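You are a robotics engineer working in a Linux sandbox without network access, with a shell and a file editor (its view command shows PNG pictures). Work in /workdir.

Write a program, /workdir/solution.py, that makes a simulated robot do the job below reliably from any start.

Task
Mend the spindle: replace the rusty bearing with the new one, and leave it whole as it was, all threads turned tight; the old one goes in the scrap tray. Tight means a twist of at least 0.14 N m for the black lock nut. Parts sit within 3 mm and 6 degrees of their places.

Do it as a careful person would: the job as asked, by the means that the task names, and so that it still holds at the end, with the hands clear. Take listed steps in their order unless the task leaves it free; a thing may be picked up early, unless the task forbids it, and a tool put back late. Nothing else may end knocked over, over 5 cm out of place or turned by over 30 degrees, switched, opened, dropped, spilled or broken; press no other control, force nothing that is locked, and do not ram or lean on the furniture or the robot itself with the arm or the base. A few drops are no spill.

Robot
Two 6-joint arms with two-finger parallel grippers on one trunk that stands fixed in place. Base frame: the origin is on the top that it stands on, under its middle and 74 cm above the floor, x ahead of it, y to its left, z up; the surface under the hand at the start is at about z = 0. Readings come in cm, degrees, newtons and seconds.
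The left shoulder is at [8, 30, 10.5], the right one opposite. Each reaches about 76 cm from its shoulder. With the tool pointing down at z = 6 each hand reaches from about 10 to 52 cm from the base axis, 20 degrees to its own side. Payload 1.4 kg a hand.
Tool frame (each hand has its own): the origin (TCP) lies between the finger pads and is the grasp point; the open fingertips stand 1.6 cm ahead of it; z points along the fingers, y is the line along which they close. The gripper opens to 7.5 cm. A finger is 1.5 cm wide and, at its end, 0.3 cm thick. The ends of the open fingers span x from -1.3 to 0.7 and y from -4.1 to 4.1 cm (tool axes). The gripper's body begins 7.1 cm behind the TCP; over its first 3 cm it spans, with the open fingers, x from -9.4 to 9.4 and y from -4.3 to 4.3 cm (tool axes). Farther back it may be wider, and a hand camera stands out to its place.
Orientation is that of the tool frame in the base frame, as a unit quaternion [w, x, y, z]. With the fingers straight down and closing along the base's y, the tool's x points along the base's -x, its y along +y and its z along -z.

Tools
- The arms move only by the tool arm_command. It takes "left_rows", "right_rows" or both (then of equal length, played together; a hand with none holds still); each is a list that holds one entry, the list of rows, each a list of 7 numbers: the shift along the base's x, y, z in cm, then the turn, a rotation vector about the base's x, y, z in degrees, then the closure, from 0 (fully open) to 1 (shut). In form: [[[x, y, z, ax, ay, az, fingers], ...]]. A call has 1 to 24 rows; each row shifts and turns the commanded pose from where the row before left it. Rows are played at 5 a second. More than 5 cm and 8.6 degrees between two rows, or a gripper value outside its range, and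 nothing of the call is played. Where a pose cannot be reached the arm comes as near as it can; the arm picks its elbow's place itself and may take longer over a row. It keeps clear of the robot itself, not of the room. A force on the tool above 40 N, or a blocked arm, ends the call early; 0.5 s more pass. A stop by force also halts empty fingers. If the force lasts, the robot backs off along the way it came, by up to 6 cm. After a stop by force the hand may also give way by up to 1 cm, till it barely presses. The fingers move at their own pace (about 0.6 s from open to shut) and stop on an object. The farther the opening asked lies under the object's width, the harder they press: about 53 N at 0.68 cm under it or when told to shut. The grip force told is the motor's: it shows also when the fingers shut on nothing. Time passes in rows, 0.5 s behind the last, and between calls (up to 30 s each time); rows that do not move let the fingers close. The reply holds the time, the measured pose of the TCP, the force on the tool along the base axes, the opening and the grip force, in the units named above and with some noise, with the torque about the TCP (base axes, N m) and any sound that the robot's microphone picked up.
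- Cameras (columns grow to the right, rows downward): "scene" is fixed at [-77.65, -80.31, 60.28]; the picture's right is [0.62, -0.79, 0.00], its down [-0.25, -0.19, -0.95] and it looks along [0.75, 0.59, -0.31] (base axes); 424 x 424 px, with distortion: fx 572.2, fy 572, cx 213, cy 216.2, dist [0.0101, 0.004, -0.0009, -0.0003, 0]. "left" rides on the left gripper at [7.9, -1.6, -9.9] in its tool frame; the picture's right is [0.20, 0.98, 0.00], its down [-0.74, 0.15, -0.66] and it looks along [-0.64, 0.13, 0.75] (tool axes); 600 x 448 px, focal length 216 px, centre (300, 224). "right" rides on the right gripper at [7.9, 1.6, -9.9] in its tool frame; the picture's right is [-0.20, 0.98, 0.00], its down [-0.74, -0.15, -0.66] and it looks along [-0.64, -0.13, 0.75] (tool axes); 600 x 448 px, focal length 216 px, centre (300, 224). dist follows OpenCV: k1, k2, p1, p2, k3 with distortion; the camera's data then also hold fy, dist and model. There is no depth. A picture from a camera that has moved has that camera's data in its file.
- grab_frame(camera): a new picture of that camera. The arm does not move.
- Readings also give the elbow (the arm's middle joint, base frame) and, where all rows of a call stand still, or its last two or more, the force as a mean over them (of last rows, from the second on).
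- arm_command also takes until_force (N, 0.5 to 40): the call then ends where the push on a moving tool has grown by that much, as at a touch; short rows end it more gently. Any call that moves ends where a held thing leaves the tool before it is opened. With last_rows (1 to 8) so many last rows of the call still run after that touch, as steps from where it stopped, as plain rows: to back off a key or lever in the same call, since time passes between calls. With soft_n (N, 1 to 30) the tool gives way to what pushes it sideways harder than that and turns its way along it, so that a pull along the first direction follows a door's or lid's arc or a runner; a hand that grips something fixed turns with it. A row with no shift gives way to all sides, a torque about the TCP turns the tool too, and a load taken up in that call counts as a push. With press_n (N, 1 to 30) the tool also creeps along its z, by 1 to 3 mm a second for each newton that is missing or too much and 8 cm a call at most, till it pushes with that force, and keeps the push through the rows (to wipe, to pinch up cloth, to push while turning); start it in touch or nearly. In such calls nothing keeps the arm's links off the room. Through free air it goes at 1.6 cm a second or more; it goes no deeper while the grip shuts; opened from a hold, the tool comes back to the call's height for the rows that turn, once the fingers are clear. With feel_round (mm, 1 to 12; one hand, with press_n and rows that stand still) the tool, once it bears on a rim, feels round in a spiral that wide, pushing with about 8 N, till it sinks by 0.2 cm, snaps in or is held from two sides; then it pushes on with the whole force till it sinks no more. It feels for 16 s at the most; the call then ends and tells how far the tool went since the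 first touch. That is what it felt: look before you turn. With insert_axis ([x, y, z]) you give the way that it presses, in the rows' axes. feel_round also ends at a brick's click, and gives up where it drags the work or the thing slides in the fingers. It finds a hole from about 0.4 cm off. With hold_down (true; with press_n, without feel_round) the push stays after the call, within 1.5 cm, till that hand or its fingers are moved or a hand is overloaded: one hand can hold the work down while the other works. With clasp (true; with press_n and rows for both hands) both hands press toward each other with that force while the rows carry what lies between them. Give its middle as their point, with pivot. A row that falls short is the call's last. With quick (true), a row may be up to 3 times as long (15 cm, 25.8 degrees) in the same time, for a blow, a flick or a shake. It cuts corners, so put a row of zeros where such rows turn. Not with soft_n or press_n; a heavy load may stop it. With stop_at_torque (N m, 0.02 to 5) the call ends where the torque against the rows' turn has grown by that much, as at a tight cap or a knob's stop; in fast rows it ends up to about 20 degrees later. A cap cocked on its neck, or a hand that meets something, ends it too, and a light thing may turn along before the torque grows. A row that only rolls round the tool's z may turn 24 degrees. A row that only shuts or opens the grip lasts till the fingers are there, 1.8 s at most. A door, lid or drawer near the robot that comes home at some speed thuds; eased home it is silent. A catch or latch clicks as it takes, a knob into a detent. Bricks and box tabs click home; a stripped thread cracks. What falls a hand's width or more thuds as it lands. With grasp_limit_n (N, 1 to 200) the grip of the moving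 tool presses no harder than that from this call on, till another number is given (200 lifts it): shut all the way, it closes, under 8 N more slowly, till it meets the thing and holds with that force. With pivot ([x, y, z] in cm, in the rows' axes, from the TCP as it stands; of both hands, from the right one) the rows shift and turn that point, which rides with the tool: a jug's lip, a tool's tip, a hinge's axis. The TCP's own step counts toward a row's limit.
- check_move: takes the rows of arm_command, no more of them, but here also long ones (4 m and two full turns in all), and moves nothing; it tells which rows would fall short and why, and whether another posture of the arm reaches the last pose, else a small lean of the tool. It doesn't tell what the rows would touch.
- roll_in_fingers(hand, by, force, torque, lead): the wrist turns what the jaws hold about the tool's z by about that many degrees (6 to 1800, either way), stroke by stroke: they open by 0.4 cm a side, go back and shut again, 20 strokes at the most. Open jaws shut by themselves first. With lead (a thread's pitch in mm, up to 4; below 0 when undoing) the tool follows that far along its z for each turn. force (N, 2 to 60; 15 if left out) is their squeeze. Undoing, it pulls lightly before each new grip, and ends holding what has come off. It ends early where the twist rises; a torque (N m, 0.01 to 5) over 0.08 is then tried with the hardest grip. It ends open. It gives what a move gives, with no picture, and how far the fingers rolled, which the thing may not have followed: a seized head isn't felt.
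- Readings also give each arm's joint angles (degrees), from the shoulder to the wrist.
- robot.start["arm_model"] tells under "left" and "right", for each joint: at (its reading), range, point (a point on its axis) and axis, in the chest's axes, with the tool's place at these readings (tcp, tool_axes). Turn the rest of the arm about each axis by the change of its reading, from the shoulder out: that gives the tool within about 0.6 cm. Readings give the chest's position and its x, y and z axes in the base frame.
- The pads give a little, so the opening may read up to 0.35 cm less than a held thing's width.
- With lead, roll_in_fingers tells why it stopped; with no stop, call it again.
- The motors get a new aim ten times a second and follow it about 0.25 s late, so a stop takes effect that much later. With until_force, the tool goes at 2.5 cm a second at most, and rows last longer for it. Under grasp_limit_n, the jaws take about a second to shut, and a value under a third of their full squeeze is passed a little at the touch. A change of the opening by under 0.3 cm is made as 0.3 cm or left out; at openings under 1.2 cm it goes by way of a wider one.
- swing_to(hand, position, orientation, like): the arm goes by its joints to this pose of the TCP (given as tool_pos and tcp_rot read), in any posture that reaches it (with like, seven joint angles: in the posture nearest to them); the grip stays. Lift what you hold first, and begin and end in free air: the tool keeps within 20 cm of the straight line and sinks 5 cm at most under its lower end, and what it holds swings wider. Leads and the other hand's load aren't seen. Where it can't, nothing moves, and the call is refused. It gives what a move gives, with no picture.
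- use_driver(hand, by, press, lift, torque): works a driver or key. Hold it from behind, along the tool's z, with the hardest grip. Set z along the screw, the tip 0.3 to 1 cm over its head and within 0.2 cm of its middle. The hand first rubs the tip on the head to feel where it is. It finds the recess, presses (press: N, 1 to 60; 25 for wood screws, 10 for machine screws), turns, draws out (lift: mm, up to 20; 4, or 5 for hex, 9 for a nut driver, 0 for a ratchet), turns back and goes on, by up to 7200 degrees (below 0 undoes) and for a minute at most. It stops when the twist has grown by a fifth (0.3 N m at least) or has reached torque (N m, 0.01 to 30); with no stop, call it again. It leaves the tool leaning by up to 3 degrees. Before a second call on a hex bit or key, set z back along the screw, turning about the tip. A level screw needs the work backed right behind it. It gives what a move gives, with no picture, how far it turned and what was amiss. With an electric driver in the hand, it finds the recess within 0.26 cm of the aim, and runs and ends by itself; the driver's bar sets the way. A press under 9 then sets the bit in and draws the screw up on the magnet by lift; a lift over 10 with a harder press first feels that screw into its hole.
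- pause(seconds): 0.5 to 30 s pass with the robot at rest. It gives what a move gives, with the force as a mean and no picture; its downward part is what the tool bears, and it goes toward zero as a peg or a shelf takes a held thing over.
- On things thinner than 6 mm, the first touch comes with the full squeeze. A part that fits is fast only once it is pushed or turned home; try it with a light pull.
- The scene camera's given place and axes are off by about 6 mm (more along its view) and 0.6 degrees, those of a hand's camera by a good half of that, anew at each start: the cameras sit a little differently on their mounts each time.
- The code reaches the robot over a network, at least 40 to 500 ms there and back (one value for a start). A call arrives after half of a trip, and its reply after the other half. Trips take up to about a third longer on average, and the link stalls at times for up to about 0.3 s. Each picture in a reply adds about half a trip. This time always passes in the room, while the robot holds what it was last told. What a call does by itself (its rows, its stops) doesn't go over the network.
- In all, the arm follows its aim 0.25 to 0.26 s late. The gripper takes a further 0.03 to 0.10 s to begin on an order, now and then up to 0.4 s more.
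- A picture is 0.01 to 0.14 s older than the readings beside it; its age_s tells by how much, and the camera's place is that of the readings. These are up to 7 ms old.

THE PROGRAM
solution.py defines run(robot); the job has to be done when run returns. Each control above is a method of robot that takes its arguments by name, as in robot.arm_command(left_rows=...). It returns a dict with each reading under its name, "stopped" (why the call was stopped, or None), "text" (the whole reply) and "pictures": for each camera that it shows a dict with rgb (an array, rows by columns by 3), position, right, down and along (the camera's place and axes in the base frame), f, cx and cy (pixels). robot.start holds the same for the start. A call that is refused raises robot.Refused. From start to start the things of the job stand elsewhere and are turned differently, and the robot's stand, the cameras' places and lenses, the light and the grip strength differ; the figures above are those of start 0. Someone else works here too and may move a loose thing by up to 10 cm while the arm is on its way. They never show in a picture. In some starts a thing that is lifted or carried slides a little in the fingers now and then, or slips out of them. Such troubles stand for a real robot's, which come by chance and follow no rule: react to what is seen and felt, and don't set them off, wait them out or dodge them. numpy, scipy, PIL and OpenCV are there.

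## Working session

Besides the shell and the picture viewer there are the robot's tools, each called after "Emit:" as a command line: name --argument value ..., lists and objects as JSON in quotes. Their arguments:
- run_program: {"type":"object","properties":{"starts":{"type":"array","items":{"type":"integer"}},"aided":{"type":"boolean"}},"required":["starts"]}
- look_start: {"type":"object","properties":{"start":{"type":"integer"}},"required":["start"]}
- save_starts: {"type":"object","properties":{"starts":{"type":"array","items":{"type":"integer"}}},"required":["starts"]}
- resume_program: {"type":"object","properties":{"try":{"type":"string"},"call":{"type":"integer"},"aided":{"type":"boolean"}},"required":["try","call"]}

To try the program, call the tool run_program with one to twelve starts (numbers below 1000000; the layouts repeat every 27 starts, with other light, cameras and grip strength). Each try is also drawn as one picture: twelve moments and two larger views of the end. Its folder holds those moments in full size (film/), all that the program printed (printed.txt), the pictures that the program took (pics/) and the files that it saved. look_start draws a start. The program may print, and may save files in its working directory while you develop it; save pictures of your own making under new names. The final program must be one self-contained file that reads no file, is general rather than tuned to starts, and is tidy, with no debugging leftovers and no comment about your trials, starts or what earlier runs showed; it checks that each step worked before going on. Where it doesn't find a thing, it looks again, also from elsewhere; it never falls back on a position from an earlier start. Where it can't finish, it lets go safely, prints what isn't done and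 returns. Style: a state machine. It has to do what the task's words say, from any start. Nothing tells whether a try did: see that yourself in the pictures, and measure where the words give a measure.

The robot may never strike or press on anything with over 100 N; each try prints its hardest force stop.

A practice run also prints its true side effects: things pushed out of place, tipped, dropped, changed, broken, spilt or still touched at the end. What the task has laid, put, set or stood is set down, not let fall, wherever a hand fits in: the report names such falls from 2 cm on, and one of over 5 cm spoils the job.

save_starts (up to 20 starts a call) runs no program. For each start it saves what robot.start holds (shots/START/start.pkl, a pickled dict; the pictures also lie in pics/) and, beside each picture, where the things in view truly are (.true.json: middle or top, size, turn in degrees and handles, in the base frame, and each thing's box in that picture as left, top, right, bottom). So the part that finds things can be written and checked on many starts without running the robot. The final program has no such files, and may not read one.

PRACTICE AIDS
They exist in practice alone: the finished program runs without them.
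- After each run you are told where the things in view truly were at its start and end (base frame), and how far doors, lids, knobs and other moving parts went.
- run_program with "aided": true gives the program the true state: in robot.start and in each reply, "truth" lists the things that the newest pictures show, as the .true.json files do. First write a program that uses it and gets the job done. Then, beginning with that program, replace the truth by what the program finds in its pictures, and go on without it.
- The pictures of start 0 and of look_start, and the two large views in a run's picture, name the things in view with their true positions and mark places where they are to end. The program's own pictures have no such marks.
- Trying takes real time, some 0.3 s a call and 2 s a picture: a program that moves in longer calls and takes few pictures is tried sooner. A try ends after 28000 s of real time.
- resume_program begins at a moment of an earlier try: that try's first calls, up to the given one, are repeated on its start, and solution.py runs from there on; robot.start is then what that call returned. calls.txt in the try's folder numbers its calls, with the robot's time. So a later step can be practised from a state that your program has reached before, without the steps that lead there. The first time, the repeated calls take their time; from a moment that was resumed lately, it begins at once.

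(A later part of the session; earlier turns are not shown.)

View /tmp/a.png

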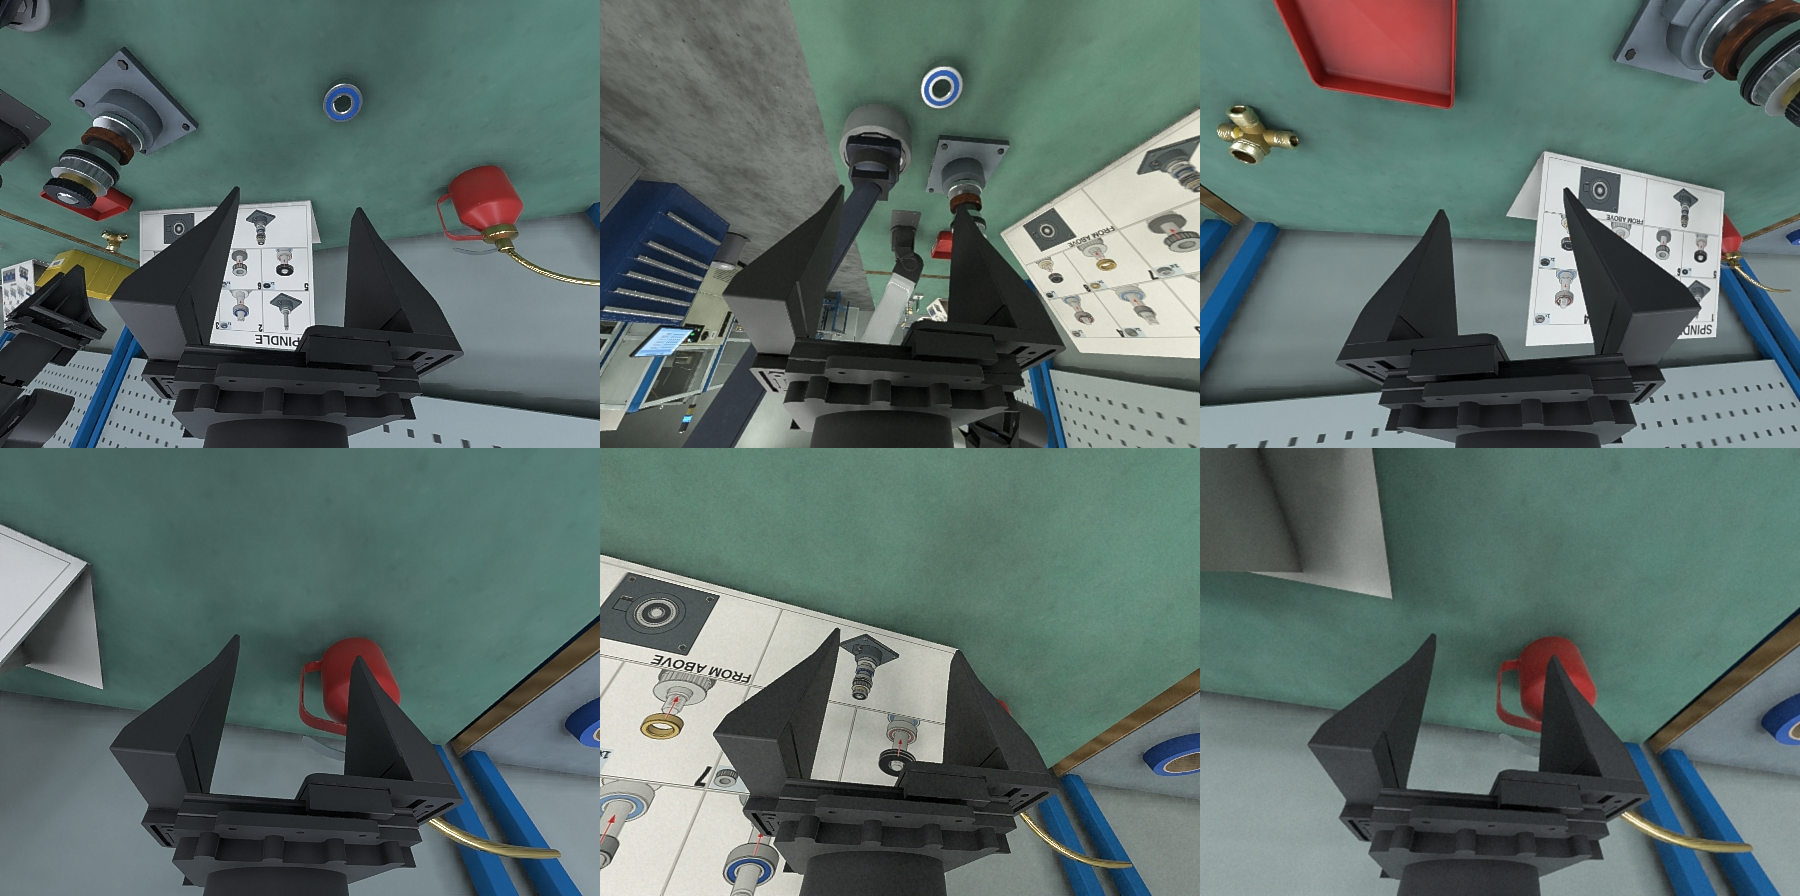

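```bash
cd /workdir; ls runs/013_start18 runs/012_start0 | head -40; head -72 runs/013_start18/log.txt | cut -c1-200; head -c 1500 runs/013_start18/calls.txt
```

```text
runs/012_start0:
calls.txt
ck_203.pkl
ck_485.pkl
ck_60.pkl
film
film.png
log.pkl
log.txt
pics
printed.txt
solution.py

runs/013_start18:
calls.txt
film
film.png
log.pkl
log.txt
pics
printed.txt
solution.py
0 jump cmd [-0.43 -1.13  0.67 -1.11  2.01  0.92] q [-0.52 -0.59  0.71 -0.44  1.23  0.61] lag [ 0.09 -0.54 -0.03 -0.67  0.79  0.32]
0 step cmd [-0.28 -0.98  0.82 -0.96  2.16  0.77] q [-0.47 -0.53  0.6  -0.34  1.32  0.56] lag [ 0.19 -0.45  0.22 -0.61  0.84  0.21]
1 step cmd [-0.13 -0.83  0.97 -0.81  2.31  0.62] q [-0.38 -0.67  0.81 -0.59  1.64  0.49] lag [ 0.24 -0.16  0.16 -0.22  0.67  0.13]
2 step cmd [ 0.02 -0.68  1.12 -0.66  2.46  0.47] q [-0.26 -0.54  0.76 -0.45  1.95  0.54] lag [ 0.28 -0.14  0.37 -0.21  0.51 -0.06]
3 step cmd [ 0.17 -0.53  1.27 -0.51  2.61  0.32] q [-0.21 -0.54  0.93 -0.37  1.86  0.36] lag [ 0.38  0.01  0.34 -0.14  0.75 -0.03]
4 step cmd [ 0.32 -0.38  1.42 -0.36  2.76  0.17] q [-0.08 -0.6   1.12 -0.42  1.95  0.21] lag [ 0.4   0.22  0.3   0.06  0.81 -0.03]
5 step cmd [ 0.47 -0.23  1.57 -0.21  2.91  0.02] q [ 0.26 -0.62  1.34 -0.41  2.46  0.19] lag [ 0.2   0.39  0.24  0.2   0.45 -0.16]
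6 step cmd [ 0.32 -0.38  1.42 -0.36  2.76  0.17] q [ 0.12 -0.62  1.34 -0.4   2.26  0.18] lag [ 0.19  0.24  0.08  0.05  0.5  -0.01]
7 step cmd [ 0.17 -0.53  1.27 -0.51  2.61  0.32] q [ 0.07 -0.57  1.23 -0.33  2.26  0.2 ] lag [ 0.1   0.04  0.05 -0.18  0.36  0.12]
8 step cmd [ 0.02 -0.68  1.12 -0.66  2.46  0.47] q [ 0.14 -0.58  1.24 -0.43  2.38  0.34] lag [-0.12 -0.1  -0.12 -0.23  0.09  0.14]
9 step cmd [-0.13 -0.83  0.97 -0.81  2.31  0.62] q [-0.11 -0.55  1.22 -0.42  2.15  0.31] lag [-0.02 -0.28 -0.24 -0.38  0.17  0.32]
10 jump cmd [ 2.83 -0.92  1.07  0.52 -0.28  1.09] q [ 2.62 -0.67  1.24 -0.11  0.31  0.85] lag [ 0.21 -0.26 -0.18  0.63 -0.59  0.24]
10 step cmd [ 2.68 -1.07  1.22  0.67 -0.43  1.24] q [ 2.53 -0.67  1.28  0.28 -0.09  0.85] lag [ 0.15 -0.4  -0.07  0.39 -0.34  0.39]
11 step cmd [ 2.53 -1.22  1.37  0.82 -0.58  1.39] q [ 2.46 -0.67  1.26  0.3  -0.12  0.78] lag [ 0.08 -0.55  0.11  0.52 -0.46  0.61]
12 step cmd [ 2.38 -1.37  1.52  0.97 -0.73  1.54] q [ 2.45 -0.73  1.25  0.57 -0.41  0.92] lag [-0.07 -0.64  0.27  0.4  -0.32  0.63]
13 step cmd [ 2.23 -1.52  1.67  1.12 -0.88  1.69] q [ 2.37 -0.93  1.47  0.46 -0.25  1.39] lag [-0.14 -0.6   0.19  0.66 -0.63  0.31]
14 step cmd [ 2.08 -1.67  1.82  1.27 -1.03  1.84] q [ 2.28 -1.15  1.78  0.63 -0.37  1.23] lag [-0.19 -0.52  0.04  0.64 -0.66  0.62]
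15 step cmd [ 1.93 -1.82  1.97  1.42 -1.18  1.99] q [ 2.22 -1.16  1.8   0.98 -0.64  1.47] lag [-0.29 -0.66  0.16  0.44 -0.54  0.52]
16 step cmd [ 2.08 -1.67  1.82  1.27 -1.03  1.84] q [ 2.34 -1.27  1.9   0.89 -0.53  1.48] lag [-0.25 -0.4  -0.08  0.38 -0.5   0.36]
17 step cmd [ 2.23 -1.52  1.67  1.12 -0.88  1.69] q [ 2.28 -1.17  1.78  1.   -0.61  1.52] lag [-0.04 -0.35 -0.12  0.11 -0.27  0.18]
18 step cmd [ 2.38 -1.37  1.52  0.97 -0.73  1.54] q [ 2.52 -1.14  1.73  1.01 -0.39  1.55] lag [-0.13 -0.23 -0.22 -0.04 -0.34 -0.  ]
19 step cmd [ 2.53 -1.22  1.37  0.82 -0.58  1.39] q [ 2.4  -1.22  1.87  0.86 -0.54  1.39] lag [ 0.13  0.   -0.51 -0.05 -0.04  0.  ]
20 jump cmd [-0.    0.39  0.02  0.02 -0.77  0.13] q [ 0.23 -0.09  0.5   0.73 -0.55  0.56] lag [-0.23  0.48 -0.48 -0.71 -0.21 -0.43]
20 step cmd [-0.15  0.54  0.17 -0.13 -0.92 -0.02] q [ 0.1  -0.04  0.49  0.41 -0.55  0.44] lag [-0.25  0.58 -0.32 -0.54 -0.37 -0.47]
21 step cmd [-0.3   0.69  0.32 -0.28 -1.07 -0.17] q [-0.05  0.01  0.48  0.22 -0.63  0.31] lag [-0.25  0.69 -0.16 -0.5  -0.44 -0.48]
22 step cmd [-0.45  0.84  0.47 -0.43 -1.22 -0.32] q [-0.28  0.5   0.4   0.13 -0.71  0.01] lag [-0.17  0.34  0.07 -0.57 -0.51 -0.33]
23 step cmd [-0.6   0.99  0.62 -0.58 -1.37 -0.47] q [-0.38  0.6   0.39  0.14 -0.82 -0.07] lag [-0.22  0.4   0.23 -0.72 -0.55 -0.4 ]
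24 step cmd [-0.75  1.14  0.77 -0.73 -1.52 -0.62] q [-0.38  0.63  0.36 -0.05 -0.68 -0.1 ] lag [-0.38  0.51  0.41 -0.68 -0.84 -0.53]
25 step cmd [-0.9   1.29  0.92 -0.88 -1.67 -0.77] q [-0.6   0.57  0.76 -0.46 -0.86 -0.28] lag [-0.3   0.73  0.15 -0.43 -0.81 -0.49]
26 step cmd [-0.75  1.14  0.77 -0.73 -1.52 -0.62] q [-0.57  0.56  0.78 -0.46 -0.85 -0.25] lag [-0.18  0.59 -0.01 -0.28 -0.67 -0.37]
27 step cmd [-0.6   0.99  0.62 -0.58 -1.37 -0.47] q [-0.48  0.56  0.75 -0.44 -0.85 -0.32] lag [-0.13  0.44 -0.14 -0.15 -0.52 -0.15]
28 step cmd [-0.45  0.84  0.47 -0.43 -1.22 -0.32] q [-0.53  0.57  0.76 -0.46 -0.83 -0.22] lag [ 0.08  0.27 -0.29  0.02 -0.39 -0.11]
29 step cmd [-0.3   0.69  0.32 -0.28 -1.07 -0.17] q [-0.44  0.6   0.61 -0.34 -0.83 -0.29] lag [ 0.14  0.1  -0.29  0.05 -0.24  0.12]
30 jump cmd [ 0.7  -0.66  0.7  -0.15  0.06 -0.19] q [ 0.55  0.32  0.56 -0.28 -0.2  -0.19] lag [ 0.14 -0.98  0.14  0.12  0.26 -0.  ]
30 step cmd [ 1.   -0.36  1.   -0.45 -0.24  0.11] q [ 0.88 -0.07  1.16 -0.57 -0.19 -0.03] lag [ 0.12 -0.29 -0.16  0.12 -0.06  0.14]
31 step cmd [ 1.3  -0.06  1.3  -0.75 -0.54  0.41] q [ 1.06  0.01  1.17 -0.55 -0.37  0.03] lag [ 0.23 -0.07  0.13 -0.2  -0.17  0.38]
32 step cmd [ 1.6   0.24  1.6  -1.05 -0.84  0.71] q [ 1.29  0.17  1.   -0.36 -0.4   0.33] lag [ 0.31  0.07  0.59 -0.69 -0.44  0.37]
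33 step cmd [ 1.9   0.54  1.9  -1.35 -1.14  1.01] q [ 1.69  0.14  1.78 -0.93 -0.61  0.45] lag [ 0.21  0.4   0.12 -0.43 -0.54  0.56]
34 step cmd [ 2.2   0.84  2.2  -1.65 -1.44  1.31] q [ 2.02  0.2   1.86 -1.13 -0.68  0.96] lag [ 0.18  0.64  0.33 -0.52 -0.77  0.35]
35 step cmd [ 2.5   1.14  2.5  -1.95 -1.74  1.61] q [ 2.3   0.24  2.7  -1.8  -1.07  1.08] lag [ 0.19  0.91 -0.21 -0.16 -0.67  0.53]
36 step cmd [ 2.2   0.84  2.2  -1.65 -1.44  1.31] q [ 1.96  0.54  2.43 -1.65 -1.29  1.11] lag [ 0.24  0.3  -0.24 -0.01 -0.15  0.2 ]
37 step cmd [ 1.9   0.54  1.9  -1.35 -1.14  1.01] q [ 1.93  0.41  2.45 -1.8  -1.26  1.  ] lag [-0.04  0.13 -0.56  0.45  0.11  0.01]
38 step cmd [ 1.6   0.24  1.6  -1.05 -0.84  0.71] q [ 1.68  0.53  2.16 -1.55 -1.28  0.75] lag [-0.09 -0.29 -0.56  0.5   0.43 -0.04]
39 step cmd [ 1.3  -0.06  1.3  -0.75 -0.54  0.41] q [ 1.4   0.38  2.27 -1.59 -1.15  0.52] lag [-0.11 -0.44 -0.97  0.84  0.6  -0.11]
40 jump cmd [-0.44  1.86  0.54 -1.15 -0.   -0.11] q [-0.41  1.25  0.95 -1.33 -0.69  0.3 ] lag [-0.03  0.61 -0.41  0.18  0.69 -0.41]
40 step cmd [-0.14  1.56  0.84 -1.45 -0.3   0.19] q [-0.17  1.3   0.84 -1.26 -0.65  0.27] lag [ 0.03  0.26 -0.01 -0.19  0.34 -0.08]
41 step cmd [ 0.16  1.26  1.14 -1.75 -0.6   0.49] q [-0.05  1.23  0.95 -1.38 -0.7   0.33] lag [ 0.21  0.03  0.19 -0.36  0.1   0.16]
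42 step cmd [ 0.46  0.96  1.44 -2.05 -0.9   0.79] q [ 0.22  1.12  1.13 -1.5  -0.85  0.54] lag [ 0.24 -0.17  0.31 -0.55 -0.06  0.25]
43 step cmd [ 0.76  0.66  1.74 -2.35 -1.2   1.09] q [ 0.6   1.01  1.64 -1.89 -1.05  0.73] lag [ 0.16 -0.35  0.1  -0.45 -0.15  0.36]
44 step cmd [ 1.06  0.36  2.04 -2.65 -1.5   1.39] q [ 0.9   0.99  1.65 -2.   -1.28  0.98] lag [ 0.16 -0.63  0.39 -0.65 -0.23  0.41]
45 step cmd [ 1.36  0.06  2.34 -2.95 -1.8   1.69] q [ 1.16  0.64  2.19 -2.51 -1.33  1.35] lag [ 0.2  -0.58  0.15 -0.44 -0.47  0.33]
46 step cmd [ 1.06  0.36  2.04 -2.65 -1.5   1.39] q [ 1.04  0.74  2.06 -2.4  -1.3   1.22] lag [ 0.02 -0.38 -0.02 -0.25 -0.21  0.17]
47 step cmd [ 0.76  0.66  1.74 -2.35 -1.2   1.09] q [ 0.91  0.6   2.26 -2.57 -1.26  1.18] lag [-0.15  0.05 -0.52  0.22  0.06 -0.09]
48 step cmd [ 0.46  0.96  1.44 -2.05 -0.9   0.79] q [ 0.62  0.74  1.9  -2.43 -1.14  0.93] lag [-0.16  0.21 -0.46  0.38  0.24 -0.14]
49 step cmd [ 0.16  1.26  1.14 -1.75 -0.6   0.49] q [ 0.24  0.75  1.76 -2.25 -1.04  0.62] lag [-0.08  0.5  -0.62  0.51  0.44 -0.14]
50 jump cmd [ 1.34 -1.99 -1.41 -0.52 -0.51 -0.13] q [ 1.2  -1.27 -0.57 -1.23 -0.99  0.5 ] lag [ 0.14 -0.72 -0.84  0.71  0.48 -0.63]
50 step cmd [ 1.04 -1.69 -1.71 -0.82 -0.81 -0.43] q [ 0.95 -1.22 -1.55 -1.06 -1.18 -0.01] lag [ 0.09 -0.47 -0.16  0.24  0.37 -0.41]
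51 step cmd [ 0.74 -1.39 -2.01 -1.12 -1.11 -0.73] q [ 0.88 -1.18 -1.8  -1.1  -1.24 -0.4 ] lag [-0.14 -0.21 -0.21 -0.03  0.13 -0.33]
52 step cmd [ 0.44 -1.09 -2.31 -1.42 -1.41 -1.03] q [ 0.54 -1.15 -1.97 -1.13 -1.31 -0.88] lag [-0.1   0.06 -0.34 -0.29 -0.1  -0.15]
53 step cmd [ 0.14 -0.79 -2.61 -1.72 -1.71 -1.33] q [ 0.39 -1.16 -2.22 -1.4  -1.32 -1.18] lag [-0.25  0.36 -0.39 -0.32 -0.39 -0.15]
54 step cmd [-0.16 -0.49 -2.91 -2.02 -2.01 -1.63] q [ 0.17 -0.82 -2.71 -1.18 -1.35 -1.39] lag [-0.33  0.32 -0.21 -0.84 -0.66 -0.24]
55 step cmd [-0.46 -0.19 -3.21 -2.32 -2.31 -1.93] q [-0.16 -0.79 -2.7  -1.79 -1.66 -1.61] lag [-0.3   0.6  -0.52 -0.53 -0.66 -0.31]
56 step cmd [-0.16 -0.49 -2.91 -2.02 -2.01 -1.63] q [-0.14 -0.8  -2.74 -1.74 -1.65 -1.6 ] lag [-0.02  0.31 -0.18 -0.28 -0.37 -0.03]
57 step cmd [ 0.14 -0.79 -2.61 -1.72 -1.71 -1.33] q [-0.02 -0.94 -2.5  -1.91 -1.67 -1.47] lag [ 0.16  0.15 -0.11  0.18 -0.04  0.14]
58 step cmd [ 0.44 -1.09 -2.31 -1.42 -1.41 -1.03] q [ 0.07 -0.95 -2.54 -1.87 -1.67 -1.55] lag [ 0.37 -0.14  0.22  0.44  0.26  0.52]
59 step cmd [ 0.74 -1.39 -2.01 -1.12 -1.11 -0.73] q [ 0.55 -1.05 -2.09 -1.8  -1.35 -1.35] lag [ 0.19 -0.34  0.07  0.68  0.23  0.62]
60 jump cmd [ 2.98  0.61 -0.77 -0.57 -0.48 -2.23] q [ 2.69  0.03 -1.3  -0.91 -0.95 -2.15] lag [ 0.29  0.58  0.53  0.34  0.46 -0.08]
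60 step cmd [ 2.68  0.91 -1.07 -0.27 -0.78 -2.53] q [ 2.64  0.14 -1.29 -0.77 -1.05 -2.28] lag [ 0.05  0.77  0.22  0.5   0.27 -0.26]
61 step cmd [ 2.38  1.21 -1.37  0.03 -1.08 -2.83] q [ 2.45  0.27 -1.28 -0.74 -1.14 -2.53] lag [-0.07  0.94 -0.1   0.77  0.05 -0.31]
62 step cmd [ 2.08  1.51 -1.67  0.33 -1.38 -3.13] q [ 2.3   0.9  -1.32 -0.4  -1.21 -2.76] lag [-0.22  0.61 -0.36  0.73 -0.17 -0.37]
63 step cmd [ 1.78  1.81 -1.97  0.63 -1.68 -3.43] q [ 1.97  1.16 -1.44 -0.13 -1.25 -3.17] lag [-0.19  0.66 -0.53  0.76 -0.43 -0.26]
64 step cmd [ 1.48  2.11 -2.27  0.93 -1.98 -3.73] q [ 1.85  1.34 -1.44  0.08 -1.2  -3.4 ] lag [-0.37  0.77 -0.84  0.85 -0.78 -0.33]
1 2.8 s arm_command
2 5.1 s arm_command
3 9.7 s arm_command
4 11.3 s arm_command
5 12.7 s arm_command
6 14.2 s arm_command
7 15.5 s arm_command
8 16.9 s arm_command
9 18.3 s arm_command
10 19.7 s arm_command
11 21.1 s arm_command
12 22.6 s arm_command
13 24.0 s arm_command
14 25.4 s arm_command
15 27.0 s arm_command
16 28.2 s arm_command
17 29.4 s arm_command
18 30.5 s arm_command
19 31.8 s arm_command
20 33.0 s arm_command
21 34.3 s arm_command
22 35.5 s arm_command
23 36.8 s arm_command
24 38.0 s arm_command
25 39.1 s arm_command
26 40.7 s arm_command
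27 42.2 s arm_command
28 43.6 s arm_command
29 45.0 s arm_command
30 46.4 s arm_command
31 47.8 s arm_command
32 49.2 s arm_command
33 50.5 s arm_command
34 51.9 s arm_command
35 53.2 s arm_command
36 54.7 s arm_command
37 56.2 s arm_command
38 57.5 s arm_command
39 58.8 s arm_command
40 59.9 s arm_command
41 61.2 s arm_command
42 62.4 s arm_command
43 63.6 s arm_command
44 64.8 s arm_command
45 66.0 s arm_command
46 67.2 s arm_command
47 68.4 s arm_command
48 70.0 s arm_command
49 71.5 s arm_command
50 72.8 s arm_command
51 74.2 s arm_command
52 75.6 s arm_command
53 77.0 s arm_command
54 78.5 s arm_command
55 79.9 s arm_command
56 81.2 s arm_command
57 82.7 s arm_command
58 84.0 s arm_command
59 85.6 s arm_command
60 86.8 s arm_command
61 88.2 s arm_command
62 89.3 s arm_command
63 90.6 s arm_command
64 91.8 s arm_command
65 93.0 s arm_command
66 94.2 s arm_command
67 95.5 s arm_command
68 96.7 s arm_command
69 98.0 s arm_co
```

```bash
cd /workdir; head -12 runs/013_start0/log.txt | cut -c1-900; grep -n "insert\|settle\|held" runs/012_start18/log.txt | cut -c1-210 | head -80
```

```text
{'stopped': None, 'text': "left hand would fall short: row 2 (row 2: the arm would meet the robot's body; short by 7.7 cm and 0.0 degrees; no clear posture reaches the last pose from here; it does with the tool turned by [21.0, 21.0, 0.0] degrees about the base axes)", 'left hand would fall short': "row 2 (row 2: the arm would meet the robot's body; short by 7.7 cm and 0.0 degrees; no clear posture reaches the last pose from here; it does with the tool turned by [21.0, 21.0, 0.0] degrees about the base axes)", 'truth': [{'name': 'new bearing', 'centre': [24.2, 21.0, 0.7], 'size': [4.7, 4.7, 1.4], 'yaw': 67.0, 'tilt': 0, 'foot_top_z': [0.0, 1.4]}, {'name': 'steel spacer sleeve', 'centre':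 [14.0, -5.0, 9.3], 'size': [3.0, 3.0, 1.4], 'yaw': -90.0, 'tilt': 0, 'foot_top_z': [8.6, 10.0]}, {'name': 'red bearing', 'centre': [14.0, -5.0, 10.6], 'size': [4.2, 4.2, 1.2], 'yaw': -90.0, 'tilt': 0, 'f
0 0  11:X 13:X 15:X 17:. 19:. 21:. 23:. 25:.
0 30  11:. 13:. 15:. 17:. 19:. 21:. 23:. 25:.
0 -30  11:X 13:X 15:X 17:. 19:. 21:. 23:. 25:.
0 60  11:X 13:. 15:. 17:. 19:. 21:. 23:. 25:.
0 -60  11:X 13:X 15:. 17:. 19:. 21:. 23:. 25:.
0 90  11:X 13:X 15:. 17:. 19:. 21:. 23:. 25:.
0 -90  11:X 13:X 15:X 17:. 19:. 21:. 23:. 25:.
12 0  11:X 13:X 15:X 17:X 19:X 21:. 23:. 25:.
12 30  11:X 13:. 15:. 17:. 19:. 21:. 23:. 25:.
12 -30  11:X 13:X 15:X 17:X 19:. 21:. 23:. 25:.
12 60  11:X 13:X 15:. 17:. 19:. 21:. 23:. 25:.
26:settle 0.09178290118848907
39:settle 0.3070995811541508
52:settle 0.09045849300501586
65:settle 0.13304960978001018
78:settle 0.10374998965627513
91:settle 0.1500594235682041
104:settle 0.2698588473829621
```

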